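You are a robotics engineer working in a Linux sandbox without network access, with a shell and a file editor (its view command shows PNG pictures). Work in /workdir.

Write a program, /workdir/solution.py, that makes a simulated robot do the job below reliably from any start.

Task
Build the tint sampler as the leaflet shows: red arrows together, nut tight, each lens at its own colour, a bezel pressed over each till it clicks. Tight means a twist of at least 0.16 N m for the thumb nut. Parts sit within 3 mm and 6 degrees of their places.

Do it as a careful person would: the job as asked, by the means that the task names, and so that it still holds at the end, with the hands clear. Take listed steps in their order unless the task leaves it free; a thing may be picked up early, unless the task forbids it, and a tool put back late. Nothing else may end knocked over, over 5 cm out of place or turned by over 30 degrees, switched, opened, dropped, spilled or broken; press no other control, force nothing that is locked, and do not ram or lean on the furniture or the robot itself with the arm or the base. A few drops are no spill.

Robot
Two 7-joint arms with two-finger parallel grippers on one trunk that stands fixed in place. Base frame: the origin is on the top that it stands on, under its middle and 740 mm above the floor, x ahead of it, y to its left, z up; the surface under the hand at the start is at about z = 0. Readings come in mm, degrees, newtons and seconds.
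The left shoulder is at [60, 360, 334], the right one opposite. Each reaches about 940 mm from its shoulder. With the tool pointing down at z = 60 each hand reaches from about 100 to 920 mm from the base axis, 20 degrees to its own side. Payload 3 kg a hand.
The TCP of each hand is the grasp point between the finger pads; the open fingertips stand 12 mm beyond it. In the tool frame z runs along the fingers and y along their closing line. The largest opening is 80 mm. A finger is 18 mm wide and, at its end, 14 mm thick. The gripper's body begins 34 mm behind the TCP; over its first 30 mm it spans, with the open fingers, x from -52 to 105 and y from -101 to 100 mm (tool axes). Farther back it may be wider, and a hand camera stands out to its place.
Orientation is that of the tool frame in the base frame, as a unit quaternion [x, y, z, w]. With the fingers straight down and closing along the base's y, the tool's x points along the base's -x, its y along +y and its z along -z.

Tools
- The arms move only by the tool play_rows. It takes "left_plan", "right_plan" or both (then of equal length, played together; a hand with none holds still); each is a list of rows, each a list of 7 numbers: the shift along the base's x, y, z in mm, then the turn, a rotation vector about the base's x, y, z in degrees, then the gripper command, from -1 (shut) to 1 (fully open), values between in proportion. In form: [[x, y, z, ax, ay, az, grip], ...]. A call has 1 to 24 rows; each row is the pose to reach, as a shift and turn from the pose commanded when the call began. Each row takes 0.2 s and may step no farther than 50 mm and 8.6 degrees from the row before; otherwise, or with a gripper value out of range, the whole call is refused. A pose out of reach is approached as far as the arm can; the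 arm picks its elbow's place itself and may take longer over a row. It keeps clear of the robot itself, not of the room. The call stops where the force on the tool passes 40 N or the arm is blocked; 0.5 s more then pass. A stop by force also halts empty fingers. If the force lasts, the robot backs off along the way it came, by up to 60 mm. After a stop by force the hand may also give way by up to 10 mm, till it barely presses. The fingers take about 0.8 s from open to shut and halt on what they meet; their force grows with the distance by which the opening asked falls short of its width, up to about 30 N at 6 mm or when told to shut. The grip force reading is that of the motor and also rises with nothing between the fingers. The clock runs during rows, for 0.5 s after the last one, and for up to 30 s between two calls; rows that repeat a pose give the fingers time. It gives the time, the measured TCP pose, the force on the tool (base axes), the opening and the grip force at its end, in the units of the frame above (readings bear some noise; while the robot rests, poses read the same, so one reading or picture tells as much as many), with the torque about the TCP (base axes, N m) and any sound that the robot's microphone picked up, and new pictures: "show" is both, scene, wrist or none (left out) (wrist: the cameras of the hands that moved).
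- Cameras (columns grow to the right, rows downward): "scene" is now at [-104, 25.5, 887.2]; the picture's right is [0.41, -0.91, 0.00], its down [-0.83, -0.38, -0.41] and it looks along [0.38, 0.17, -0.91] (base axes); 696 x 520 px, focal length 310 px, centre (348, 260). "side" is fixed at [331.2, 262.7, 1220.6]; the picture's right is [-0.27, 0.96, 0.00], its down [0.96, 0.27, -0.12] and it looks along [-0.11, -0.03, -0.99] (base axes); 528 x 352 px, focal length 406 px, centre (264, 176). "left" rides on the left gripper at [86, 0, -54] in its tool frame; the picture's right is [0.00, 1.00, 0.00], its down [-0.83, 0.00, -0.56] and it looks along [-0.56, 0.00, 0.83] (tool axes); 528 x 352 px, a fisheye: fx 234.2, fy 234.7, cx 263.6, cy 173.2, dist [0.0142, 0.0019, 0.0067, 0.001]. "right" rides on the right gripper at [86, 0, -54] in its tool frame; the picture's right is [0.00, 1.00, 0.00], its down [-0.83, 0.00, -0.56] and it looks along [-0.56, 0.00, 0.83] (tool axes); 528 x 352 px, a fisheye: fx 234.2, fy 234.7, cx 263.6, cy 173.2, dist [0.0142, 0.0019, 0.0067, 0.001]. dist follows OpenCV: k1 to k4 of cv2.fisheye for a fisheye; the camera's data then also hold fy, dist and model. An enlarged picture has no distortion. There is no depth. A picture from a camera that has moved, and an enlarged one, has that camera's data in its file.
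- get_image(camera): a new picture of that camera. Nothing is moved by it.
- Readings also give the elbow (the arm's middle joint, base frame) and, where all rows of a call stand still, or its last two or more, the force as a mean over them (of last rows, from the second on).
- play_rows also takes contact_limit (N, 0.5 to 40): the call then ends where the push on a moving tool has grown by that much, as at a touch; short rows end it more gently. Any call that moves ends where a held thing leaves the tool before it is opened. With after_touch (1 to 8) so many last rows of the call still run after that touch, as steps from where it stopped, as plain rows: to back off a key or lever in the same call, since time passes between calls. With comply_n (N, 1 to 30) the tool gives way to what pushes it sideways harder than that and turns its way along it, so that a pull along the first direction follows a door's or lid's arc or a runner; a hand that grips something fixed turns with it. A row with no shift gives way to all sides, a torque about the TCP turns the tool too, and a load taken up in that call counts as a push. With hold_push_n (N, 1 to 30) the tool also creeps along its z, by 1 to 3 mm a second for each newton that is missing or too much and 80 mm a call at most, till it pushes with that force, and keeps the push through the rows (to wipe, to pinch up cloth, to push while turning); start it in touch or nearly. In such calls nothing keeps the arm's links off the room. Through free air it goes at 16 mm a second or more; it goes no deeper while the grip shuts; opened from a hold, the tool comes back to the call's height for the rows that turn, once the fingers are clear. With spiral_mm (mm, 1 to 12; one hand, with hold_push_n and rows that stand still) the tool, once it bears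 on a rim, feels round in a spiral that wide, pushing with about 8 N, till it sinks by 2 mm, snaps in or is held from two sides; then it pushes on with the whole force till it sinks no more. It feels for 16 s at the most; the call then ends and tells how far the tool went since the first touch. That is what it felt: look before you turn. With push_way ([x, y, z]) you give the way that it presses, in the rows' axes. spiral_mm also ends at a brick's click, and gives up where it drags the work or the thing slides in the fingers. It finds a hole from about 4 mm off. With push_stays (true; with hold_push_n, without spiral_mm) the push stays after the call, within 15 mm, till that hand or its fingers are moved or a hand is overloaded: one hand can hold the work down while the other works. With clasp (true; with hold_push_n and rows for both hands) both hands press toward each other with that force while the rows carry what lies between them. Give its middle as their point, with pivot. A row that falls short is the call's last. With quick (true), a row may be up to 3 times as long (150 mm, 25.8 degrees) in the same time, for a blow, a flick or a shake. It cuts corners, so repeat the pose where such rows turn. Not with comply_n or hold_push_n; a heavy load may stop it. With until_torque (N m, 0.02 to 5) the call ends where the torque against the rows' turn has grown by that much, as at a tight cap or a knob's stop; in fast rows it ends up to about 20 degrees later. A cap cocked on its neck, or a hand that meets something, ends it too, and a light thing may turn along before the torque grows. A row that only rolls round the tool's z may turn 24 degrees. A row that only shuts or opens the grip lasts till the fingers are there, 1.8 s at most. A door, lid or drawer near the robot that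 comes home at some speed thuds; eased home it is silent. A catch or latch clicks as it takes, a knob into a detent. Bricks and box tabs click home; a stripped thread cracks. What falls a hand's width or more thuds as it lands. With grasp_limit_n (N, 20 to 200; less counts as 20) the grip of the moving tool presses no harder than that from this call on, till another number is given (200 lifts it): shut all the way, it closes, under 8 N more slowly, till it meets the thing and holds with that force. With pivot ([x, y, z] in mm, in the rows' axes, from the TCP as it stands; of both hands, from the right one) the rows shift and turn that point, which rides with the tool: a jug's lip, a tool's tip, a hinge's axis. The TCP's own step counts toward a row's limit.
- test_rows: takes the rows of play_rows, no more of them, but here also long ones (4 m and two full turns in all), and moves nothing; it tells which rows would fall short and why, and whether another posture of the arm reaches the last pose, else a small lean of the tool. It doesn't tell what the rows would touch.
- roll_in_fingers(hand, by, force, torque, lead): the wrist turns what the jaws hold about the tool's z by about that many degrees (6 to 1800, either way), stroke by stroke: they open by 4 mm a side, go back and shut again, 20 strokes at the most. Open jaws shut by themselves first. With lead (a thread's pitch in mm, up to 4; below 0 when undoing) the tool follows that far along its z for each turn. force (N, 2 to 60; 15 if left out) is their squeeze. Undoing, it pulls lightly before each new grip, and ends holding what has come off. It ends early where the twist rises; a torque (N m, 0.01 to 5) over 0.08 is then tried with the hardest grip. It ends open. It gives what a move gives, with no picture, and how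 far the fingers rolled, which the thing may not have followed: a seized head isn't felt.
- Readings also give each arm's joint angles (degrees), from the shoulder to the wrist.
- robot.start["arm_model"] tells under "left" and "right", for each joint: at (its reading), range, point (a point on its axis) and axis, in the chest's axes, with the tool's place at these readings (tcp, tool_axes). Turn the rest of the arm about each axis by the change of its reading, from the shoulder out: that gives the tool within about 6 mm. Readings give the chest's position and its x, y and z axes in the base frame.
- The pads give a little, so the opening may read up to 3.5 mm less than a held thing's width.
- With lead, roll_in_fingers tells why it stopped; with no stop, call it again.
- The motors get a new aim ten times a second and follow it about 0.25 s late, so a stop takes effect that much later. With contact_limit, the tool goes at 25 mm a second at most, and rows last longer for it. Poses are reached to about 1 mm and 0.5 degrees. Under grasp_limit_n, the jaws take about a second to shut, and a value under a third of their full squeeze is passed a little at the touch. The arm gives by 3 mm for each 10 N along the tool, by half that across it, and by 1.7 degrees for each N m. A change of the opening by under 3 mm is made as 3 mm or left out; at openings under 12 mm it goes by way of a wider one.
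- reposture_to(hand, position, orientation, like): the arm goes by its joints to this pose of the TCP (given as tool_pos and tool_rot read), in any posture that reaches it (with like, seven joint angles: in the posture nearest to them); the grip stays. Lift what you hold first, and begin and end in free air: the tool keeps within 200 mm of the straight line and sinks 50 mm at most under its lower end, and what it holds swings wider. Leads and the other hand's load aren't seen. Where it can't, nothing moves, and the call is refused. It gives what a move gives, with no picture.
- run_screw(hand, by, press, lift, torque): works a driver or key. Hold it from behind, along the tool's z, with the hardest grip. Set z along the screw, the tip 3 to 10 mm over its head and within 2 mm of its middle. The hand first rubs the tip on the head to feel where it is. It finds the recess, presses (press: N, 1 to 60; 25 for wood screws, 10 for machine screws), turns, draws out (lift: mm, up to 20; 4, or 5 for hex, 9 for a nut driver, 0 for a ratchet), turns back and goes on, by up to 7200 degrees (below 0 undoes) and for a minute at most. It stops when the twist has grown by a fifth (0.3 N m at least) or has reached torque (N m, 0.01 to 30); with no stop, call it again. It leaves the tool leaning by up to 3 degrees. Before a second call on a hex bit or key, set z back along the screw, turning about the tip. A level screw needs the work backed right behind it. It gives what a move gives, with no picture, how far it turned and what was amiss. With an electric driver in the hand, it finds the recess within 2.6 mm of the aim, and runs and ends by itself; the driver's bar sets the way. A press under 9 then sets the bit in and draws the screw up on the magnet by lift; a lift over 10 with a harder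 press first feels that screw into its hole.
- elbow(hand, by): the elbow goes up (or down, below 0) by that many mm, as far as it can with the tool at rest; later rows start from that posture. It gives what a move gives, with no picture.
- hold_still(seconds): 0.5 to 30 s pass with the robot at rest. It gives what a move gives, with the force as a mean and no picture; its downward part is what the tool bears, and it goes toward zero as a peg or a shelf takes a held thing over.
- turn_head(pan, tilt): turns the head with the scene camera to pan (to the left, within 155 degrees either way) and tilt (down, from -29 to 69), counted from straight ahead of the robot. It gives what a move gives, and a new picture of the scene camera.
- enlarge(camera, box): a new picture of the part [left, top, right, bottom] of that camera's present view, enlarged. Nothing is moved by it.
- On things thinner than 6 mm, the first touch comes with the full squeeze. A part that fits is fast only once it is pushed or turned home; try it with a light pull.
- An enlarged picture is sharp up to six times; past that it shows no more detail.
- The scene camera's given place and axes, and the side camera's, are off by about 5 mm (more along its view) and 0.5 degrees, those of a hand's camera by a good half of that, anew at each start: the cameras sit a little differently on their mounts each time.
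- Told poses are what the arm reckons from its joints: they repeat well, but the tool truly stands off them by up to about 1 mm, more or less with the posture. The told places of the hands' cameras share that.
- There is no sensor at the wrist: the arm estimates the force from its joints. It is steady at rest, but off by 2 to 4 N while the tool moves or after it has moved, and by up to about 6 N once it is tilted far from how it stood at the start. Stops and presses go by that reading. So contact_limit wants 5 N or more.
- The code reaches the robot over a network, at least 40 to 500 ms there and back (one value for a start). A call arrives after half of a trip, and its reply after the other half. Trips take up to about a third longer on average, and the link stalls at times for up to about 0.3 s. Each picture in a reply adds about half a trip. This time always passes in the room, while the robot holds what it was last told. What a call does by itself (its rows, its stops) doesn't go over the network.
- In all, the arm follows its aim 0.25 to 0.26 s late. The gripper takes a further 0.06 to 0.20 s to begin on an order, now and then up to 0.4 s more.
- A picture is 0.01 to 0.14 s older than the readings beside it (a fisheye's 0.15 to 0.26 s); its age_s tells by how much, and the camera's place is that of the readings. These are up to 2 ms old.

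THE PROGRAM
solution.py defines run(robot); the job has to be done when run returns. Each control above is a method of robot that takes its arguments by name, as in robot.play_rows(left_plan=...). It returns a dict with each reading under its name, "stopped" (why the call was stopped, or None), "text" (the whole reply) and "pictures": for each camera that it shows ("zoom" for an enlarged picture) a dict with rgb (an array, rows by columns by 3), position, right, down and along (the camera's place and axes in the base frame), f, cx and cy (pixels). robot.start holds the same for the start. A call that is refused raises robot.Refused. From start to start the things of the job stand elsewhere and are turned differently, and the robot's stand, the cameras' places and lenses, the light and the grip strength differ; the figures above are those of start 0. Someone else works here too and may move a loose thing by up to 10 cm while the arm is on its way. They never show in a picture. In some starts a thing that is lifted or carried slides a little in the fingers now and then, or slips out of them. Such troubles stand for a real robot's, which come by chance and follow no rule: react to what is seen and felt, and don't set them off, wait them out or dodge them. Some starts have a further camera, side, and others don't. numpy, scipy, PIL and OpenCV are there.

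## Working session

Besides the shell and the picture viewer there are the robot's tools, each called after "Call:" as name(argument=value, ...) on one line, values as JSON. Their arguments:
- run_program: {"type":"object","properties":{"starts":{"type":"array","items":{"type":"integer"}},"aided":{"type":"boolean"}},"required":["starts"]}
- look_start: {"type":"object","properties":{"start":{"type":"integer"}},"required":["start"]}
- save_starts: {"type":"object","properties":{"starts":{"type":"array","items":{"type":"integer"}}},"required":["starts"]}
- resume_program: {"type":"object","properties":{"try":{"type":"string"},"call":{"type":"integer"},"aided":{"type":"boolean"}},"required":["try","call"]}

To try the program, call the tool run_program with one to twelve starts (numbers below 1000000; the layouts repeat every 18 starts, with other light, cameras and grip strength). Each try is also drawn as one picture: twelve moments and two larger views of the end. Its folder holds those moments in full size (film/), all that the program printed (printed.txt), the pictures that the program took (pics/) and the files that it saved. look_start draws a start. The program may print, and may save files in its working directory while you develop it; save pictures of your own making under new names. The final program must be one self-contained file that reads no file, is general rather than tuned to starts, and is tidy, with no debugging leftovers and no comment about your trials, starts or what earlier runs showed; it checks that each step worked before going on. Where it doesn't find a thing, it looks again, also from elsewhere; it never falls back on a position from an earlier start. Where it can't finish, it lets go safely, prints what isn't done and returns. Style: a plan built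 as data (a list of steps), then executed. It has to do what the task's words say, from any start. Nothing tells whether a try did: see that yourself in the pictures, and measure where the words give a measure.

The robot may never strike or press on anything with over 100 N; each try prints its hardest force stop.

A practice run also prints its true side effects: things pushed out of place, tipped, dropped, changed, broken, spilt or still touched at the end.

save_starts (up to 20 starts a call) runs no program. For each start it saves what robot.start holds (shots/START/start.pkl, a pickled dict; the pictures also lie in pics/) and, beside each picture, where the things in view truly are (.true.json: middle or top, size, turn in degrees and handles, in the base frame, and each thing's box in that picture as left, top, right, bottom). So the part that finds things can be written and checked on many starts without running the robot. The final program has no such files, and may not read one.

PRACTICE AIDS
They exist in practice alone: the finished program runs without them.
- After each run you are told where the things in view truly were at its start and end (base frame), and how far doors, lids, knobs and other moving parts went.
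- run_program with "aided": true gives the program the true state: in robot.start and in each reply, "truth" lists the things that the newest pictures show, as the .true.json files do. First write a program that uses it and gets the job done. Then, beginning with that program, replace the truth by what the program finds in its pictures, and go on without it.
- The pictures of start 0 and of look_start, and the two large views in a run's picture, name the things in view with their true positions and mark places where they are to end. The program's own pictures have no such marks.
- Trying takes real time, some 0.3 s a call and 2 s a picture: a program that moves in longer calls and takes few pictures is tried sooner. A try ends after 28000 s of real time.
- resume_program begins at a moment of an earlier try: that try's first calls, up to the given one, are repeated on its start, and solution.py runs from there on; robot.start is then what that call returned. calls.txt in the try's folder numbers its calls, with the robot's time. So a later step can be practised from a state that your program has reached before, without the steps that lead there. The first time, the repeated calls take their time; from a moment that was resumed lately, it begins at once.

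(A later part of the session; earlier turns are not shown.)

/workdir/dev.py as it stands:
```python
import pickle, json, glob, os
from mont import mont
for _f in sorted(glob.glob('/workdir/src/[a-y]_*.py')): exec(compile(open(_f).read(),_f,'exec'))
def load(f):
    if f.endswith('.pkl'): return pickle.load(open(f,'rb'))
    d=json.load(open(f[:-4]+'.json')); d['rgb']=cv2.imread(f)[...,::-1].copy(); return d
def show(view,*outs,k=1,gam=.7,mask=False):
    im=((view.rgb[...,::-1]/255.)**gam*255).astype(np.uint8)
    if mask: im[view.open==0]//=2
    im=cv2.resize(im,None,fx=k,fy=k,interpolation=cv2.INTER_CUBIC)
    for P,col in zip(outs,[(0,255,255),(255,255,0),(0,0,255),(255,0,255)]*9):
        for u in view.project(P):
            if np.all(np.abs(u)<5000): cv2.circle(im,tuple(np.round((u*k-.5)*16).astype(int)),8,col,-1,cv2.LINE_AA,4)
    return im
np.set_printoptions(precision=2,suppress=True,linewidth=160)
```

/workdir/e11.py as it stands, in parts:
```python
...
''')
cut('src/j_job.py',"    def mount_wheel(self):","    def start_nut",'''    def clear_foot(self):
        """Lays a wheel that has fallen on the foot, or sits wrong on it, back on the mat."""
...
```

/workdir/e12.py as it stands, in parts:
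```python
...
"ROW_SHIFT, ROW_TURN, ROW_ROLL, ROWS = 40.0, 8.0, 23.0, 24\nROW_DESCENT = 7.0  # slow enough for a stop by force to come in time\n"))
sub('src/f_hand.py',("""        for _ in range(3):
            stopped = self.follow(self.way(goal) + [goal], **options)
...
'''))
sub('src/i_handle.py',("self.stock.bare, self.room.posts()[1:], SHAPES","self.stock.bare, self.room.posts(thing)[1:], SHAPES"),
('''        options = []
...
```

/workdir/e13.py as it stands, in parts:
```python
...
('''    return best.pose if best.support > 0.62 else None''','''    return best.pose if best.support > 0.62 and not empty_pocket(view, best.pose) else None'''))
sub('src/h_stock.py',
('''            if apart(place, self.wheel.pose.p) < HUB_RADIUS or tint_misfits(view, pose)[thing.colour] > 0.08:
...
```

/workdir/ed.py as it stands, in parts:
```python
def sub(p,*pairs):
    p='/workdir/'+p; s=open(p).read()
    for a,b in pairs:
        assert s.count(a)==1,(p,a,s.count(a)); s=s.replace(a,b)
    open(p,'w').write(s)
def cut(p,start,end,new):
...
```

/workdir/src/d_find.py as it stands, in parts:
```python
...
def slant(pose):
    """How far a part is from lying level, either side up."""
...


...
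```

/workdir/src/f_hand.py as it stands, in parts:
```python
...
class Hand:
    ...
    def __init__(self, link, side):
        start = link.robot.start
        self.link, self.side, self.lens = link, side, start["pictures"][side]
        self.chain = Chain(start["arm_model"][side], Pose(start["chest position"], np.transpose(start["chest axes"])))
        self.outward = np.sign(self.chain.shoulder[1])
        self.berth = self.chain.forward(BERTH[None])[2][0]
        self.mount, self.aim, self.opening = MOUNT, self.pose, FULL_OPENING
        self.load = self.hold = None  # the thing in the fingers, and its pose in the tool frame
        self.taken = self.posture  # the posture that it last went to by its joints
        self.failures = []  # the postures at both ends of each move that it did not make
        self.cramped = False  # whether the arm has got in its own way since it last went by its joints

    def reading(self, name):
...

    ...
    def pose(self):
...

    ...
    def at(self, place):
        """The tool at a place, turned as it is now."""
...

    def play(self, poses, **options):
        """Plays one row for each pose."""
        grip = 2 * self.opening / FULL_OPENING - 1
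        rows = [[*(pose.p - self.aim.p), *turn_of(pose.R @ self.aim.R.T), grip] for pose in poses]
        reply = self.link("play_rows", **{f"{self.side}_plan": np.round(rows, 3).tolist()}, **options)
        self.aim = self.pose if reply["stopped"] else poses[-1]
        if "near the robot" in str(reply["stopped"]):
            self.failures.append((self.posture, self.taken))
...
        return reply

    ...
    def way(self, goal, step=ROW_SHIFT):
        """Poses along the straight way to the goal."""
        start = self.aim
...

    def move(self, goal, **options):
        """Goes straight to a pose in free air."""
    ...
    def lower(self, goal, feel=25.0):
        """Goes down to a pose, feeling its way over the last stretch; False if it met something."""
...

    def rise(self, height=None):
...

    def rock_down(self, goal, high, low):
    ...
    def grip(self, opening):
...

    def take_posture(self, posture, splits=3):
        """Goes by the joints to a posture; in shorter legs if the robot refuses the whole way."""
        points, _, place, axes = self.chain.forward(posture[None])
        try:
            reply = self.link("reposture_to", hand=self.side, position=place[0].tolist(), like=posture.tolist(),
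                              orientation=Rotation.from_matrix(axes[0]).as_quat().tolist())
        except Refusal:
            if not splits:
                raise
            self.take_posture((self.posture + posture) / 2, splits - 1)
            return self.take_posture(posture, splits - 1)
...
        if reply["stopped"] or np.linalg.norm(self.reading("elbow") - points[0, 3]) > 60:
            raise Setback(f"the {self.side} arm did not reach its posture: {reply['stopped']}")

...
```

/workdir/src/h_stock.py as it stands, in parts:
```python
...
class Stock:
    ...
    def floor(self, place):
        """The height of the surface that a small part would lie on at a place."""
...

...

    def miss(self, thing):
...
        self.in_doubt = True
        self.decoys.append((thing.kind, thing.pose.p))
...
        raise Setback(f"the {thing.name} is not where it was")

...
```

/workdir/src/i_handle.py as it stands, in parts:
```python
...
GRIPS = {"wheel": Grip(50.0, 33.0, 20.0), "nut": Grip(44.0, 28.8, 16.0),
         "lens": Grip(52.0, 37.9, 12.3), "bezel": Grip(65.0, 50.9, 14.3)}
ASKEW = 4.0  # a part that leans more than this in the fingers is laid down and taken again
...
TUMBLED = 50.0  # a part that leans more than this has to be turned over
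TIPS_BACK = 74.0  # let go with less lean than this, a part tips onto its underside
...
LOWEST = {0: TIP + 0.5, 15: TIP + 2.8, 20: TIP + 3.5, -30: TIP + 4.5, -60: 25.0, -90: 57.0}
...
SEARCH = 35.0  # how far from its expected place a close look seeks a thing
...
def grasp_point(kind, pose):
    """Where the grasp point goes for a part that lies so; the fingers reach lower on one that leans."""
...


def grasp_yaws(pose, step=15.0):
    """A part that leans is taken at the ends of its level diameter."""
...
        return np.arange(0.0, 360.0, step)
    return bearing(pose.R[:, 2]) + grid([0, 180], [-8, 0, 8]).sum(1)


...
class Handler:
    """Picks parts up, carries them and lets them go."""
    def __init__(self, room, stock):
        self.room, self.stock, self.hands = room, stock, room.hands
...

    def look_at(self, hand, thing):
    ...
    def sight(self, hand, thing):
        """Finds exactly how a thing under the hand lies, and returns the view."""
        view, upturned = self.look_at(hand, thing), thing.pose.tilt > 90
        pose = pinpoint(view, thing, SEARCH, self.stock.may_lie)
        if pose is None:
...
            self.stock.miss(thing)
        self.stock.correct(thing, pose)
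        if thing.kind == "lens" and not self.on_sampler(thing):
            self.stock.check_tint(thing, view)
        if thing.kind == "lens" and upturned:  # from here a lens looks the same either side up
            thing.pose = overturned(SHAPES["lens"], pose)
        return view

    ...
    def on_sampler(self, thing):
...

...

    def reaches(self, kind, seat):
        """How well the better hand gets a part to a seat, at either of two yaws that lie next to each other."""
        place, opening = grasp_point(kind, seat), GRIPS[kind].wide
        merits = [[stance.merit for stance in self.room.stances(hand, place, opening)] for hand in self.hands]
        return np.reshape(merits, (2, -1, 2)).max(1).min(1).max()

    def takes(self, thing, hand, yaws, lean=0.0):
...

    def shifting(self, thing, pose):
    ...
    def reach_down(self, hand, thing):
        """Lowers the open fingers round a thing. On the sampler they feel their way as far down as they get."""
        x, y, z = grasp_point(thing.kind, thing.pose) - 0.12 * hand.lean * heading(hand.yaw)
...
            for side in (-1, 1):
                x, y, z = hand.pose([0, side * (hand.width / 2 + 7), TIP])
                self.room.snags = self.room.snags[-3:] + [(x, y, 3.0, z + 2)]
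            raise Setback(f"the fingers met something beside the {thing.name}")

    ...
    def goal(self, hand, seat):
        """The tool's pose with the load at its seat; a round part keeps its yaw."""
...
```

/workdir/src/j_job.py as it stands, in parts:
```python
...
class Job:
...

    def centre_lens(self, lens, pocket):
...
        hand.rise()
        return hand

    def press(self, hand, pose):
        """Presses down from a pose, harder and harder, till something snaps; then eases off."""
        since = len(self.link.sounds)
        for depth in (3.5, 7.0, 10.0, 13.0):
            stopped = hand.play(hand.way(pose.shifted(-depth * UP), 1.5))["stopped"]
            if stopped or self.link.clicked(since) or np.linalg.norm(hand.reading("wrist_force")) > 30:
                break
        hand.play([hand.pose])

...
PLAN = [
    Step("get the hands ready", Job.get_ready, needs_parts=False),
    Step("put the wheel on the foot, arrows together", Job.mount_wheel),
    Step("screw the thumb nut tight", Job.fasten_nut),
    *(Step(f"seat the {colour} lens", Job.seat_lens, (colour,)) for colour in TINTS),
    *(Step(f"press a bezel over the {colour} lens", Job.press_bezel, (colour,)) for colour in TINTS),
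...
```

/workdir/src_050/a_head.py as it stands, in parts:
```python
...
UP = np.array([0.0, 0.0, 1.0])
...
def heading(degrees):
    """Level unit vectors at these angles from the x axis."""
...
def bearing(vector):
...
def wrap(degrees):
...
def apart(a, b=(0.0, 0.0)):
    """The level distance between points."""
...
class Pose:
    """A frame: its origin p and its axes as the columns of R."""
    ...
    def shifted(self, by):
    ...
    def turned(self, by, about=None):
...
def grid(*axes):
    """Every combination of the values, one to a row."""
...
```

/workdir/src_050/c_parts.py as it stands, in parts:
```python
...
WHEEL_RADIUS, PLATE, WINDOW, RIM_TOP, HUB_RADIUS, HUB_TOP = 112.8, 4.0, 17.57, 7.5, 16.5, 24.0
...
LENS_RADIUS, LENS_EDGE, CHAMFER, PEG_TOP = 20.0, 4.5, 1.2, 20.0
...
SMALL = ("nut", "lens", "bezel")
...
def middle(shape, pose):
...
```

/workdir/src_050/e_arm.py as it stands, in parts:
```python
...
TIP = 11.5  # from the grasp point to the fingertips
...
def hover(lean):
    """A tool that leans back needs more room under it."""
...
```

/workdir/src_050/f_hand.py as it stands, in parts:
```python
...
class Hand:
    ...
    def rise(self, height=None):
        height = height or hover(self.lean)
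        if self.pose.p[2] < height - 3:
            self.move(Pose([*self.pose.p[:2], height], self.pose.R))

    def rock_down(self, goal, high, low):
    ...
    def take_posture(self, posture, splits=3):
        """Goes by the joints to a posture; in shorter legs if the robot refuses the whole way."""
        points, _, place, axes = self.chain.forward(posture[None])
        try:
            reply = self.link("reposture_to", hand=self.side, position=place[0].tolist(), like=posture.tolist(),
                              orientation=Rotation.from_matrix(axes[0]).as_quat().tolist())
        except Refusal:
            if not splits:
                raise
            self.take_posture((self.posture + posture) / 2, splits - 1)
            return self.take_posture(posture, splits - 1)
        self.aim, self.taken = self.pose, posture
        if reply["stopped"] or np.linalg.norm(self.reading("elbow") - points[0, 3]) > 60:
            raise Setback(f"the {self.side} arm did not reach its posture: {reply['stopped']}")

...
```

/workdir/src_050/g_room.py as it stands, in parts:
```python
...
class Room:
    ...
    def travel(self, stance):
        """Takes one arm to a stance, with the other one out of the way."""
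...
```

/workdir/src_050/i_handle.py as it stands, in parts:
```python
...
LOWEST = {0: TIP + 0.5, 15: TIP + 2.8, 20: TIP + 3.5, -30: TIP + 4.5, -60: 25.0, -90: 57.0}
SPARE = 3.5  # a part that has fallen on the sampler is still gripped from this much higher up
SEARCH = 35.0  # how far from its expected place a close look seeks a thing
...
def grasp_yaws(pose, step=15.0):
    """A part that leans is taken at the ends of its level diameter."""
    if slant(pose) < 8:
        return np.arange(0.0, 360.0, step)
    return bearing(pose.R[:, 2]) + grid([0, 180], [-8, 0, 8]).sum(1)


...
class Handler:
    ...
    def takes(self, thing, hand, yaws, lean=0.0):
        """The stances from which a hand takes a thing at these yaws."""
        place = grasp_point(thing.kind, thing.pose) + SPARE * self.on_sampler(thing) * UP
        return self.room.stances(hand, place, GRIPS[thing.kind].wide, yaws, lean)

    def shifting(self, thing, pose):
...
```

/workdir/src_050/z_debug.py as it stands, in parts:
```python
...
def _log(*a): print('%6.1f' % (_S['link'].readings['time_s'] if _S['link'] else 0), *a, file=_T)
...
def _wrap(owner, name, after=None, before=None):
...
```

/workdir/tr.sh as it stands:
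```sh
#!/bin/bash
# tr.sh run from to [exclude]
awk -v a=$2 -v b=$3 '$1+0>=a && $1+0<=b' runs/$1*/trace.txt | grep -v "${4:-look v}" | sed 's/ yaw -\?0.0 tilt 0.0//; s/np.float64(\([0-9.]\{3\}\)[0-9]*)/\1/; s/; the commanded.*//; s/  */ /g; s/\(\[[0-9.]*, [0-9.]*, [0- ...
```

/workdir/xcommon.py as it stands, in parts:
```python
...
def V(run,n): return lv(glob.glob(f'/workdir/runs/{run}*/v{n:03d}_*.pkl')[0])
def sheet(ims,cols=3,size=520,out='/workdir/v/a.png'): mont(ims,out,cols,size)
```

```bash
cd /workdir; grep -n "empty_pocket" src/*.py | wc -l; cat > e14.py <<'E'
from ed import *
# an arm that has blocked itself
sub('src/f_hand.py',
('''        self.failures = []  # the postures at both ends of each move that it did not make
''','''        self.failures = []  # the postures at both ends of each move that it did not make
        self.cramped = False  # whether the arm has got in its own way since then
'''.replace("since then","since it last went by its joints")),
('''            self.failures.append((self.posture, self.taken))
''','''            self.failures.append((self.posture, self.taken))
            self.cramped = True
'''),
('''        height = height or hover(self.lean)
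        if self.pose.p[2] < height - 3:
            self.move(Pose([*self.pose.p[:2], height], self.pose.R))
''','''        """Goes up; a cramped arm also unfolds on the way."""
        climb = (height or hover(self.lean)) - self.pose.p[2]
        if climb > 3:
            away = heading(bearing(self.pose.p - self.chain.shoulder))
            self.move(self.pose.shifted(climb * (UP + 0.6 * self.cramped * away)))
'''),
('''        self.aim, self.taken = self.pose, posture
''','''        self.aim, self.taken, self.cramped = self.pose, posture, False
'''))
# a grey lens on the grey wheel
sub('src/h_stock.py',
('''    def miss(self, thing):
        self.in_doubt = True
        self.decoys.append((thing.kind, thing.pose.p))
''','''    def miss(self, thing):
        """From afar the grey lens doesn't show on the grey wheel, so the close looks for it go round the wheel."""
        self.in_doubt = True
        self.decoys.append((thing.kind, thing.pose.p))
        if thing.colour == "grey" and self.floor(thing.pose.p):
            thing.pose = thing.pose.turned(45 * UP, self.wheel.pose.p)
'''))
sub('src/i_handle.py',
('''        self.room, self.stock, self.hands = room, stock, room.hands
''','''        self.room, self.stock, self.hands = room, stock, room.hands
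        self.blind = []  # the places and the hand's yaws at which a close look found nothing
'''),
('''        if pose is None:
            self.stock.miss(thing)
''','''        if pose is None:
            self.blind.append((thing.pose.p, hand.yaw))
            self.stock.miss(thing)
'''),
('''        """The stances from which a hand takes a thing at these yaws."""
        place = grasp_point(thing.kind, thing.pose) + SPARE * self.on_sampler(thing) * UP
        return self.room.stances(hand, place, GRIPS[thing.kind].wide, yaws, lean)
''','''        """The stances from which a hand takes a thing at these yaws; a side from which it didn't show is shunned."""
        place = grasp_point(thing.kind, thing.pose) + self.spare(thing) * UP
        blind = np.array([yaw for where, yaw in self.blind if apart(where, place) < SEARCH])
        stances = self.room.stances(hand, place, GRIPS[thing.kind].wide, yaws, lean)
        return [stance._replace(merit=stance.merit * 0.2 ** np.sum(np.abs(wrap(blind - yaw)) < 100))
                for stance, yaw in zip(stances, yaws)]
'''),
('''    def reaches(self, kind, seat):''','''    def spare(self, thing):
        """How far above the usual height the fingers may stop, on whatever a fallen part lies on or leans on."""
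        return SPARE * (thing.kind in SMALL and (self.on_sampler(thing) or slant(thing.pose) > LEANING))

    def reaches(self, kind, seat):'''),
('''        """Lowers the open fingers round a thing. On the sampler they feel their way as far down as they get."""
        x, y, z = grasp_point(thing.kind, thing.pose) - 0.12 * hand.lean * heading(hand.yaw)
        z, spare = max(z, LOWEST[hand.lean]), SPARE * (self.on_sampler(thing) and thing.kind in SMALL)
        if not hand.lower(hand.at([x, y, z - spare])) and hand.pose.p[2] > z + spare + 0.5:
''','''        """Lowers the open fingers round a thing. On the sampler they feel their way as far down as they get."""
        x, y, z = grasp_point(thing.kind, thing.pose) - 0.12 * hand.lean * heading(hand.yaw)
        z, spare = max(z, LOWEST[hand.lean]), self.spare(thing)
        if not hand.lower(hand.at([x, y, z - spare * self.on_sampler(thing)])) and hand.pose.p[2] > z + spare + 0.5:
'''),
('''    if slant(pose) < 8:
''','''    if slant(pose) <= LEANING:
'''),
('''TUMBLED = 50.0''','''LEANING = 8.0  # a part that leans more than this rests on something with one side
TUMBLED = 50.0'''),
('''SPARE = 3.5  # a part that has fallen on the sampler is still gripped from this much higher up''','''SPARE = 3.5  # a part is still gripped from this much higher up'''))
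cut('src/j_job.py','    def centre_lens(','    def press(self','''    def centre_lens(self, lens, pocket):
        """Lifts a lens that rests on its pocket's rim a little, and sets it down in the middle."""
        yaws, wide = bearing(lens.pose.p - pocket.p) + grid([0, 180], [-20, 0, 20]).sum(1), GRIPS["lens"].wide
        place = pocket.p + (RIM_TOP - PLATE + TIP + 0.4) * UP
        hand = self.room.travel(self.room.stance(self.hands, place + 3 * UP, wide, yaws))
        hand.grip(wide)
        taken, centred = hand.at([*lens.pose.p[:2], place[2]]), hand.at(place)
        hand.lower(taken)
        hand.grip(2 * LENS_RADIUS - 6)
        hand.play([taken.shifted(4 * UP)] * 2 + [centred.shifted(z * UP) for z in (4, 4, 3, 2, 1, 0, 0)])
        hand.grip(wide)
        hand.rise()
        return hand

''')
E
python e14.py
cat > x11.py <<'E'


# ---- practice: set each lens down off its middle, then stop after the lenses
_r11=np.random.default_rng(); _seen=set()
def _lu(H,stance,seat,height,o=Handler.line_up):
    load=stance.hand.load; goal=o(H,stance,seat,height)
    if load.kind=='lens' and load.colour not in _seen:
        _seen.add(load.colour); off=_r11.uniform(2,4.6)*heading(np.array(_r11.uniform(0,360))); _log('  OFF',load.colour,off); return goal.shifted(off)
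    return goal
Handler.line_up=_lu
_wrap(Hand,'grip',lambda r,h,o: o==34 and _log('  regrip w',h.width,'z %.1f'%h.pose.p[2],'F',h.reading('wrist_force')))
PLAN[11:-2]=[]
E
python build.py x11.py
```

```text
3
2065 lines
```

Call:
run_program(starts=[2,9,33])

```text
start 2: the program ran to its end; ended at 838 s after 407 calls; force stops 0; side effects: none; picture: runs/052_start2/film.png
truly, at the start (base frame, mm): sampler foot middle [340.0, 180.0, 29.0], turned -90.0 degrees; lens wheel middle [403.0, 507.0, 12.0], turned 179.0 degrees; tinted lens disc middle [300.0, -85.0, 23.0], turned -90.0 degrees; tinted lens disc middle [227.0, -151.0, 23.0], turned -88.0 degrees; tinted lens disc middle [301.0, -226.0, 23.0], turned -88.0 degrees; tinted lens disc middle [238.0, -11.0, 23.0], turned -113.0 degrees; tinted lens disc middle [227.0, -228.0, 23.0], turned -94.0 degrees; tinted lens disc middle [296.0, -158.0, 23.0], turned -81.0 degrees; tinted lens disc middle [230.0, -85.0, 23.0], turned -99.0 degrees; tinted lens disc middle [300.0, -15.0, 23.0], turned -90.0 degrees; thumb nut middle [455.0, 336.0, 8.0], turned -85.0 degrees; bezel ring middle [399.0, 6.0, 5.0], turned -5.0 degrees; bezel ring middle [129.0, 68.0, 5.0], turned -114.0 degrees; bezel ring middle [401.0, -324.0, 5.0], turned 94.0 degrees; bezel ring middle [399.0, -107.0, 5.0], turned 165.0 degrees; bezel ring middle [490.0, -15.0, 5.0], turned 155.0 degrees
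truly, at the end (base frame, mm): sampler foot middle [339.0, 180.0, 29.0], turned -90.0 degrees; lens wheel middle [339.0, 180.0, 34.0], turned -88.0 degrees; tinted lens disc middle [267.0, 147.0, 29.0], turned 130.0 degrees; tinted lens disc middle [311.0, 105.0, 29.0], turned -6.0 degrees; tinted lens disc middle [372.0, 107.0, 29.0], turned -144.0 degrees; tinted lens disc middle [414.0, 152.0, 29.0], turned 56.0 degrees; tinted lens disc middle [412.0, 213.0, 29.0], turned -49.0 degrees; tinted lens disc middle [367.0, 255.0, 29.0], turned 172.0 degrees; tinted lens disc middle [306.0, 252.0, 29.0], turned -71.0 degrees; tinted lens disc middle [264.0, 207.0, 29.0], turned -102.0 degrees; thumb nut middle [339.0, 180.0, 54.0], turned -38.0 degrees; bezel ring middle [399.0, 6.0, 5.0], turned -5.0 degrees; bezel ring middle [129.0, 68.0, 5.0], turned -114.0 degrees; bezel ring middle [401.0, -324.0, 5.0], turned 94.0 degrees; bezel ring middle [399.0, -107.0, 5.0], turned 165.0 degrees; bezel ring middle [490.0, -15.0, 5.0], turned 155.0 degrees
seat the grey lens: the grey lens is not in its pocket
The tint sampler is built.

start 9: the program ran to its end; ended at 1062 s after 574 calls; force stops 0; side effects: none; picture: runs/052_start9/film.png
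truly, at the start (base frame, mm): sampler foot middle [290.0, -270.0, 29.0], turned -90.0 degrees; lens wheel middle [286.0, 71.0, 12.0], turned 87.0 degrees; tinted lens disc middle [253.0, -534.0, 23.0], turned -92.0 degrees; tinted lens disc middle [186.0, -600.0, 23.0], turned -83.0 degrees; tinted lens disc middle [250.0, -675.0, 23.0], turned -90.0 degrees; tinted lens disc middle [174.0, -458.0, 23.0], turned -91.0 degrees; tinted lens disc middle [180.0, -675.0, 23.0], turned -90.0 degrees; tinted lens disc middle [250.0, -605.0, 23.0], turned -90.0 degrees; tinted lens disc middle [184.0, -541.0, 23.0], turned -87.0 degrees; tinted lens disc middle [245.0, -465.0, 23.0], turned -97.0 degrees; thumb nut middle [482.0, -105.0, 8.0], turned 17.0 degrees; bezel ring middle [-1.0, -491.0, 5.0], turned -45.0 degrees; bezel ring middle [487.0, -507.0, 5.0], turned 173.0 degrees; bezel ring middle [42.0, -707.0, 5.0], turned 94.0 degrees; bezel ring middle [327.0, -476.0, 5.0], turned -61.0 degrees; bezel ring middle [411.0, -476.0, 5.0], turned -93.0 degrees
truly, at the end (base frame, mm): sampler foot middle [291.0, -270.0, 29.0], turned -89.0 degrees; lens wheel middle [291.0, -270.0, 34.0], turned -90.0 degrees; tinted lens disc middle [217.0, -301.0, 29.0], turned 14.0 degrees; tinted lens disc middle [260.0, -344.0, 29.0], turned 114.0 degrees; tinted lens disc middle [322.0, -343.0, 29.0], turned 121.0 degrees; tinted lens disc middle [364.0, -300.0, 29.0], turned -79.0 degrees; tinted lens disc middle [364.0, -238.0, 29.0], turned 14.0 degrees; tinted lens disc middle [322.0, -195.0, 29.0], turned -87.0 degrees; tinted lens disc middle [260.0, -196.0, 29.0], turned 109.0 degrees; tinted lens disc middle [217.0, -239.0, 29.0], turned 84.0 degrees; thumb nut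 middle [291.0, -270.0, 54.0], turned 0.0 degrees; bezel ring middle [-1.0, -491.0, 5.0], turned -45.0 degrees; bezel ring middle [487.0, -507.0, 5.0], turned 173.0 degrees; bezel ring middle [42.0, -707.0, 5.0], turned 94.0 degrees; bezel ring middle [327.0, -476.0, 5.0], turned -61.0 degrees; bezel ring middle [411.0, -476.0, 5.0], turned -93.0 degrees
seat the yellow lens: no hand can bring the yellow lens to its place
seat the blue lens: there is no clear route for the left arm
The tint sampler is built.

start 33: the program ran to its end; ended at 882 s after 432 calls; force stops 0; side effects: none; picture: runs/052_start33/film.png
truly, at the start (base frame, mm): sampler foot middle [297.0, 261.0, 29.0], turned -93.0 degrees; lens wheel middle [353.0, 638.0, 12.0], turned 158.0 degrees; tinted lens disc middle [304.0, 17.0, 23.0], turned -85.0 degrees; tinted lens disc middle [233.0, -52.0, 23.0], turned -86.0 degrees; tinted lens disc middle [300.0, -125.0, 23.0], turned -90.0 degrees; tinted lens disc middle [230.0, 85.0, 23.0], turned -90.0 degrees; tinted lens disc middle [230.0, -125.0, 23.0], turned -90.0 degrees; tinted lens disc middle [293.0, -60.0, 23.0], turned -84.0 degrees; tinted lens disc middle [237.0, 10.0, 23.0], turned -98.0 degrees; tinted lens disc middle [297.0, 90.0, 23.0], turned -88.0 degrees; thumb nut middle [469.0, 359.0, 8.0], turned 132.0 degrees; bezel ring middle [417.0, 64.0, 5.0], turned -43.0 degrees; bezel ring middle [454.0, -207.0, 5.0], turned -151.0 degrees; bezel ring middle [314.0, -244.0, 5.0], turned -1.0 degrees; bezel ring middle [476.0, -45.0, 5.0], turned -166.0 degrees; bezel ring middle [592.0, -79.0, 5.0], turned -136.0 degrees
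truly, at the end (base frame, mm): sampler foot middle [297.0, 261.0, 29.0], turned -93.0 degrees; lens wheel middle [298.0, 261.0, 34.0], turned -92.0 degrees; tinted lens disc middle [222.0, 232.0, 29.0], turned -144.0 degrees; tinted lens disc middle [265.0, 188.0, 29.0], turned 167.0 degrees; tinted lens disc middle [326.0, 186.0, 29.0], turned -148.0 degrees; tinted lens disc middle [370.0, 228.0, 29.0], turned 122.0 degrees; tinted lens disc middle [372.0, 289.0, 29.0], turned 30.0 degrees; tinted lens disc middle [330.0, 333.0, 29.0], turned 171.0 degrees; tinted lens disc middle [269.0, 335.0, 29.0], turned -97.0 degrees; tinted lens disc middle [224.0, 293.0, 29.0], turned -13.0 degrees; thumb nut middle [297.0, 261.0, 54.0], turned -159.0 degrees; bezel ring middle [417.0, 64.0, 5.0], turned -43.0 degrees; bezel ring middle [454.0, -207.0, 5.0], turned -151.0 degrees; bezel ring middle [314.0, -244.0, 5.0], turned -1.0 degrees; bezel ring middle [476.0, -45.0, 5.0], turned -166.0 degrees; bezel ring middle [592.0, -79.0, 5.0], turned -136.0 degrees
seat the purple lens: there is no clear route for the right arm
seat the purple lens: there is no clear route for the right arm
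seat the purple lens: the left hand fell short of its goal
The tint sampler is built.
```

```bash
cd /workdir; for s in 2 9 33; do echo == $s; grep "OFF\| pocket \|regrip\|SETBACK\| sight .*lens.*\[.* 2[6-9]\.\| sight .*lens.*\[.* 3[0-9]\." runs/052_start$s/trace.txt | sed 's/ yaw -\?[0-9.]*//; s/  */ /g; s/ v[0-9]*_.*//' | cut -c1-110; done
```

```text
== 2
 364.3 OFF yellow [-0.34 -4.34 0. ]
 376.6 pocket [0.18 3.68 2.53] tilt 8.4 0.28 0.97
 389.4 regrip w 38.2 z 42.4 F [-1. 1.1 1.1]
 394.7 pocket [-0.16 -0.14 0.5 ] tilt 0.0 0.79 0.71
 413.4 OFF orange [-4.15 1.77 0. ]
 425.6 pocket [ 3.55 -1.53 2.46] tilt 10.4 0.31 0.98
 437.3 regrip w 38.2 z 42.6 F [-0.2 0.3 -0.1]
 442.5 pocket [0.05 0.34 0.64] tilt 0.0 0.81 0.79
 460.6 OFF brown [ 1.52 -3.07 0. ]
 472.9 pocket [-2.18 3.8 2.41] tilt 9.8 0.55 0.83
 484.6 regrip w 38.2 z 42.1 F [ 0.1 0.8 -0.1]
 489.7 pocket [-2.04 0.65 1.63] tilt 5.4 0.64 0.71
 499.6 regrip w 38.2 z 42.4 F [0.2 1.8 0.4]
 504.7 pocket [ 0.18 -0.19 0.59] tilt 0.0 0.72 0.66
 526.0 OFF grey [ 3.03 -2.99 0. ]
 538.0 pocket [-2.8 2.38 2.01] tilt 7.3 0.59 0.87
 552.1 regrip w 38.2 z 42.6 F [0.4 0.6 0.5]
 557.3 pocket [-1.58 -0.22 1.81] tilt 6.3 0.67 0.72
 566.4 regrip w 38.2 z 42.3 F [-0.2 0. 0. ]
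 571.1 pocket [-0.78 0.19 1.17] tilt 4.4 0.64 0.69
 579.8 regrip w 38.2 z 42.0 F [ 1. 0.6 -0.3]
 585.0 pocket [-1.92 -0.05 2.07] tilt 6.5 0.6 0.73
 594.2 regrip w 38.2 z 42.9 F [-0.1 2.7 -0.7]
 599.8 SETBACK the grey lens is not in its pocket call 281
 602.0 pocket [-0.03 -0.29 0.54] tilt 0.0 0.65 0.64
 629.3 OFF pink [-2.94 -0.99 0. ]
 641.4 pocket [3.54 1.14 2.52] tilt 7.7 0.32 0.97
 654.1 regrip w 38.2 z 42.1 F [-0.2 0.3 -1. ]
 660.5 pocket [0.83 0.76 1.23] tilt 4.1 0.76 0.83
 669.5 regrip w 32.8 z 43.9 F [-3.6 4.4 5. ]
 674.6 pocket [-0.22 0.25 0.71] tilt 0.0 0.74 0.73
 702.1 OFF purple [-1.62 -2.87 0. ]
 714.3 pocket [0.78 3.91 2.33] tilt 7.7 0.43 0.92
 725.1 regrip w 38.2 z 42.4 F [ 0.1 0.2 -1.9]
 730.6 pocket [-0.05 0.32 0.51] tilt 0.1 0.82 0.79
 755.3 OFF blue [-2.4 -2.93 0. ]
 767.4 pocket [2.56 2.35 2.34] tilt 7.8 0.5 0.89
 778.0 regrip w 38.2 z 42.3 F [-0.1 0.5 0.1]
 783.1 pocket [ 0.12 -0.31 0.47] tilt 0.0 0.78 0.78
 800.9 OFF green [-1.59 -2.68 0. ]
 813.1 pocket [0.96 3.4 2.22] tilt 7.4 0.37 0.94
 823.5 regrip w 38.2 z 42.1 F [ 0.7 0.8 -0.6]
 828.7 pocket [-0.07 0.31 0.82] tilt 0.0 0.8 0.82
== 9
 499.6 SETBACK no hand can bring the yellow lens to its place call 252
 523.2 OFF yellow [-2.44 -3.07 0. ]
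 533.9 pocket [2.29 2.2 2.23] tilt 7.5 0.41 0.96
 543.5 regrip w 38.2 z 42.4 F [0. 0.6 1.8]
 549.0 pocket [0.34 0.22 0.64] tilt 0.1 0.93 0.78
 569.6 OFF orange [-2.29 1.14 0. ]
 580.3 pocket [-0.28 -0.1 0.46] tilt 0.0 0.89 0.74
 637.5 OFF brown [ 2.94 -2.11 0. ]
 648.2 pocket [-3.15 3.02 2.25] tilt 9.7 0.61 0.9
 657.1 regrip w 38.5 z 43.1 F [-1. 0.3 1.5]
 661.5 pocket [-0.22 0.22 0.55] tilt 0.0 0.73 0.68
 717.0 OFF grey [ 3.1 -2.4 0. ]
 727.6 pocket [ 1.86 -2.29 1.87] tilt 7.2 0.62 0.87
 737.0 regrip w 38.5 z 42.0 F [1. 1. 0.8]
 741.5 pocket [-0.15 0.11 0.25] tilt 0.1 0.69 0.71
 759.7 OFF pink [ 2.74 -0.56 0. ]
 770.6 pocket [ 2.79 -0.78 2.33] tilt 6.5 0.39 0.96
 780.5 regrip w 38.2 z 42.2 F [1.4 0.7 0.6]
 784.9 pocket [0.09 0.12 0.48] tilt 0.0 0.81 0.77
 802.2 OFF purple [-1.86 -1.94 0. ]
 812.9 pocket [ 0.09 -0.08 0.34] tilt 0.0 0.8 0.67
 868.0 OFF blue [4.33 0.51 0. ]
 878.8 pocket [3.91 0.83 2.26] tilt 8.0 0.42 0.99
 878.8 SETBACK there is no clear route for the left arm call 463
 901.0 pocket [3.38 0.98 2.22] tilt 7.6 0.44 0.97
 929.2 regrip w 38.5 z 42.0 F [-0.1 0.5 1.5]
 933.9 pocket [-0.43 -0.23 0.35] tilt 0.0 0.91 0.63
 985.7 OFF green [2.8 1.9 0. ]
 996.4 pocket [-2.35 -2.3 2.21] tilt 7.5 0.34 0.98
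1006.8 regrip w 38.2 z 42.7 F [0.7 0.4 2.3]
1011.3 pocket [ 0.15 -0.37 0.4 ] tilt 0.0 0.79 0.75
== 33
 396.7 OFF yellow [0.76 2.21 0. ]
 409.0 pocket [-0.08 0.32 0.52] tilt 0.0 0.81 0.78
 436.0 OFF orange [-0.98 4.07 0. ]
 448.0 pocket [ 1.59 -3.83 2.28] tilt 10.5 0.42 0.97
 458.7 regrip w 38.3 z 42.7 F [ 0.7 -0.8 0.3]
 463.9 pocket [-0.3 -0.21 0.51] tilt 0.0 0.82 0.76
 487.3 OFF brown [-2.51 1.72 0. ]
 499.4 pocket [ 1.88 -1.3 1.99] tilt 6.0 0.58 0.82
 512.6 regrip w 38.5 z 42.8 F [-0.7 0.1 -2.5]
 517.8 pocket [ 0.3 -0.02 0.29] tilt 0.1 0.77 0.64
 541.0 OFF grey [0.54 2.91 0. ]
 555.1 pocket [-1.87 -0.07 2.06] tilt 6.5 0.71 0.77
 567.0 regrip w 38.3 z 42.0 F [ 0.6 -0.7 -0.4]
 571.2 pocket [0.19 0.25 0.27] tilt 0.1 0.7 0.71
 606.5 OFF pink [-0.93 3.7 0. ]
 618.4 pocket [ 1.71 -3.29 2.39] tilt 8.0 0.5 0.97
 629.3 regrip w 38.3 z 43.1 F [-0.8 0.6 0.2]
 634.4 pocket [0.21 0.3 0.52] tilt 0.0 0.81 0.77
 653.1 OFF purple [-3.1 -0.58 0. ]
 665.2 pocket [ 3.79 -0.03 2.34] tilt 9.5 0.4 1.0
 665.2 SETBACK there is no clear route for the right arm call 319
 665.2 SETBACK there is no clear route for the right arm call 319
 687.9 pocket [3.98 0.35 2.09] tilt 8.8 0.36 0.95
 696.9 SETBACK the left hand fell short of its goal call 332
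 747.5 pocket [4.28 0.18 2.44] tilt 9.5 0.35 0.96
 760.2 regrip w 38.4 z 42.6 F [ 1.5 -0.7 -0.7]
 766.9 pocket [-0.17 0.17 0.41] tilt 0.0 0.83 0.76
 792.4 OFF blue [-0.78 3.36 0. ]
 805.3 pocket [ 0.33 -3.63 2.19] tilt 8.4 0.36 0.99
 818.2 regrip w 38.3 z 42.4 F [ 0.2 -1.6 0. ]
 823.4 pocket [-0.06 0.16 0.43] tilt 0.0 0.79 0.66
 844.6 OFF green [ 0.77 -3.06 0. ]
 856.6 pocket [-0.89 2.8 2.06] tilt 7.0 0.39 0.96
 868.1 regrip w 38.3 z 42.6 F [ 0.5 -1.3 -0.9]
 873.2 pocket [0.05 0.22 0.55] tilt 0.0 0.88 0.82
```

```bash
cd /workdir; W=170 ./tr.sh 052_start9 290 525 'tint\|look v\|REFUSED' | tail -48; W=170 ./tr.sh 052_start33 660 750 'tint\|look v\|round' | cut -c1-200 | head -20
```

```text
 314.4 screw 5.0 z 61.9 Tz 0.01 F [ 0.2 -0.1 1.6] [ -16. 18. 50. 157. 130. -18. -168.]
 315.2 screw 5.0 z 61.7 Tz 0.09 F [-0.3 1.2 1.6] [ -15. 18. 49. 157. 131. -18. -164.]
 315.9 screw 5.0 z 61.7 Tz 0.05 F [1.8 0.5 2. ] [ -14. 17. 48. 156. 132. -17. -161.]
 316.7 screw 5.0 z 61.6 Tz 0.07 F [0.6 1.2 1.7] [ -13. 17. 47. 156. 134. -17. -157.]
 318.6 screw 5.0 z 61.5 Tz 0.21 F [-0.2 0.1 2.4] [ -12. 17. 46. 156. 134. -17. -154.]
 319.3 screw 5.0 z 61.5 Tz 0.25 F [1.6 0.1 1.7] [ -11. 17. 44. 156. 136. -17. -150.]
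 320.1 screw 5.0 z 61.5 Tz 0.43 F [ 0.5 -0.1 3.4] [ -10. 16. 43. 156. 137. -16. -147.]
 320.8 screw 5.0 z 61.5 Tz 0.44 F [0.4 0.5 2.8] [ -9. 16. 42. 156. 138. -16. -143.]
 321.6 screw 5.0 z 61.3 Tz 0.41 F [0.9 0.6 2.6] [ -8. 16. 41. 155. 139. -16. -139.]
 326.3 travel right merit 18.9 [ 289. -270. 90.] yaw 75 [ -33. 16. 66. 156. 139. -22. -185.]
 327.2 sight nut [ 289.4 -269.15 46.22] was [ 289.72 -269.15 46.08] [0.83, 0.83, 0.76..] v015_nut
 327.2 wheel [ 288.92 -269.42 22.83] yaw 179.8 tilt 0.0 sup 0.78
 327.2 == STEP seat the yellow lens call 174
 337.8 travel right merit 13.0 [ 171. -457. 89.] yaw -195 [-83. 16. 60. 164. 146. -28. 26.]
 338.8 sight yellow lens [ 173.51 -458.15 21.18] was [ 171.48 -457.32 20. ] [0.97, 0.98, 0.97] v016_lens
 359.6 travel right merit 20.0 [ 80. -120. 90.] yaw -195 [ 64. 10. -6. 159. -134. -22. 29.]
 365.7 letgo yellow lens [ 80.7 -119.1 15.7] lean 15 tilt 0 F [-0.4 -0.2 1. ]
 370.8 travel right merit 18.5 [ 79. -119. 90.] yaw -225 [ 137. 14. -62. 156. -144. -21. 86.]
 372.0 sight yellow lens [ 79.21 -118.59 1.55] was [ 78.85 -118.46 0. ] [0.98, 0.98, 0.98] v017_lens
 380.2 hold [-0.22 0.12 12.29] tilt 179.9 sup 1.00 w 37.8
 380.2 chamfer True v019_chamfer
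 381.3 travel right merit 18.8 [ 80. -119. 90.] yaw -225 [ 139. 15. -65. 156. -141. -22. 84.]
 386.9 ! call 203 play_rows stopped in row 12 (right hand): the force on the tool changed by as much as was asked
 386.9 letgo yellow lens [ 79.2 -118.6 13.4] lean 0 tilt 180 F [ 0.2 -0.7 6.1]
 407.8 travel left merit 27.8 [ 79. -118. 90.] yaw -195 [ 34. 26. 47. 136. -2. 34. -114.]
 408.9 sight yellow lens [ 79.26 -118.25 1.61] was [ 78.98 -118.53 4.5 ] [0.99, 0.99, 0.98] v020_lens
 423.8 travel left merit 31.1 [280. 280. 162.] yaw -60 [ 77. 30. -34. 137. -13. 103. -20.]
 430.9 letgo yellow lens [279.2 280.4 58.3] lean -90 tilt 70 F [ 0.5 -0.8 1.2]
 438.9 travel left merit 21.4 [273. 290. 90.] yaw -255 [ 76. 13. -70. 160. -142. -20. -105.]
 439.8 sight yellow lens [283.73 274.14 2.13] was [273.36 290.08 0. ] [0.95, 0.95, 0.95] v021_lens
 448.9 hold [-0.06 0.33 12.32] tilt 179.4 sup 1.00 w 37.8
 448.9 chamfer True v023_chamfer
 450.1 travel left merit 22.9 [284. 274. 90.] yaw -240 [ 81. 17. -73. 158. -134. -23. -95.]
 455.6 ! call 234 play_rows stopped in row 12 (left hand): the force on the tool changed by as much as was asked
 455.6 letgo yellow lens [284. 273.7 14.3] lean 0 tilt 179 F [-1.2 0.1 1.9]
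 474.4 travel right merit 30.4 [284. 274. 90.] yaw -220 [ 38. 44. 32. 103. -3. 33. -75.]
 475.4 sight yellow lens [283.7 273.2 1.78] was [283.7 273.59 4.5 ] [0.97, 0.97, 0.97] v024_lens
 490.4 travel right merit 27.6 [280. 280. 162.] yaw -75 [ 36. 38. 26. 117. 124. 61. 13.]
 497.3 letgo yellow lens [280.3 279.3 58.4] lean -90 tilt 70 F [-1.4 -6.5 4. ]
 499.6 SETBACK no hand can bring the yellow lens to its place call 252
 503.4 travel right merit 30.8 [278. 289. 90.] yaw -255 [ 72. 41. -1. 95. 1. 44. -34.]
 504.6 sight yellow lens [282.54 270.15 1.43] was [277.79 289.4 0. ] [0.95, 0.95, 0.96] v025_lens
 513.3 hold [ 0.5 -0.1 12.57] tilt 179.9 sup 1.00 w 38.2
 513.3 chamfer False v027_chamfer
 521.9 travel right merit 17.2 [ 363. -301. 89.] yaw -180 [-19. 19. 37. 142. 153. -25. 42.]
 523.2 hold [ 0.59 -0.09 12.48] tilt 179.9 sup 1.00 w 38.2
 523.2 wheel [ 289.36 -269.6 23.23] yaw 179.7 tilt 0.0 sup 0.87
 523.2 OFF yellow [-2.44 -3.07 0. ]
 661.8 rock (7, 1.7) 3.90 xy [0.27 0.92] F [-0.2 -0.6 6.1] w 38.2
 665.2 wheel [296.79 261.53 22.91] yaw 178.9 tilt 0.0 sup 0.55
 665.2 pocket [ 3.79 -0.03 2.34] yaw -0.0 tilt 9.5 0.4 1.0 v038_pocket
 665.2 SETBACK there is no clear route for the right arm call 319
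 665.2 SETBACK there is no clear route for the right arm call 319
 686.5 travel left merit 17.4 [264. 336. 90.] yaw -45 [ -60. 11. 79. 163. 144. -18. -172.]
 687.9 wheel [297.33 260.44 23.52] yaw 178.7 tilt 0.0 sup 0.63
 687.9 pocket [3.98 0.35 2.09] yaw 0.5 tilt 8.8 0.36 0.95 v039_pocket
 692.5 travel left merit 14.1 [269. 335. 90.] yaw 4 [ -56. 11. 75. 162. 145. -18. -124.]
 696.9 SETBACK the left hand fell short of its goal call 332
 702.1 travel left merit 23.1 [297. 260. 302.] yaw -90 [ -19. -70. 38. 166. 36. 80. -100.]
 703.5 sight foot [297.88 259.32 0.55] yaw 177.2 tilt 0.0 was [297.33 260.44 1.52] [1.0] v040_foot
 703.5 wheel [297.98 259.21 22.7 ] yaw 178.9 tilt 0.0 sup 0.60
 703.5 inspect [('foot', 2.0, 298.0, 259.0, 1.0), ('lens', 0.83, 265.0, 333.0, 30.0)]
 714.9 survey [('bezel', 456.0, -204.0), ('bezel', 592.0, -74.0), ('bezel', 317.0, -241.0), ('bezel', 110.0, 61.0), ('bezel', 476.0, -42.0), ('bezel', 415.0, 66.0), ('bez
 747.5 travel left merit 17.9 [265. 333. 90.] yaw -210 [ 71. 10. -75. 162. -146. -18. -67.]
 747.5 wheel [297.06 260.55 23.03] yaw 178.8 tilt 0.0 sup 0.63
 747.5 pocket [4.28 0.18 2.44] yaw -0.5 tilt 9.5 0.35 0.96 v041_pocket
```

```bash
cd /workdir; cat > t70.py <<'E'
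from xcommon import *
ims=[show(V('052_start9',n)) for n in (19,23,27)]
sheet(ims,3,520)
E
python t70.py; grep -h "chamfer" runs/05[12]*/trace.txt | awk '{print $3}' | sort | uniq -c; ls t5[0-9].py t6[01].py | xargs grep -l chamfer
```

```text
     20 False
     12 True
```

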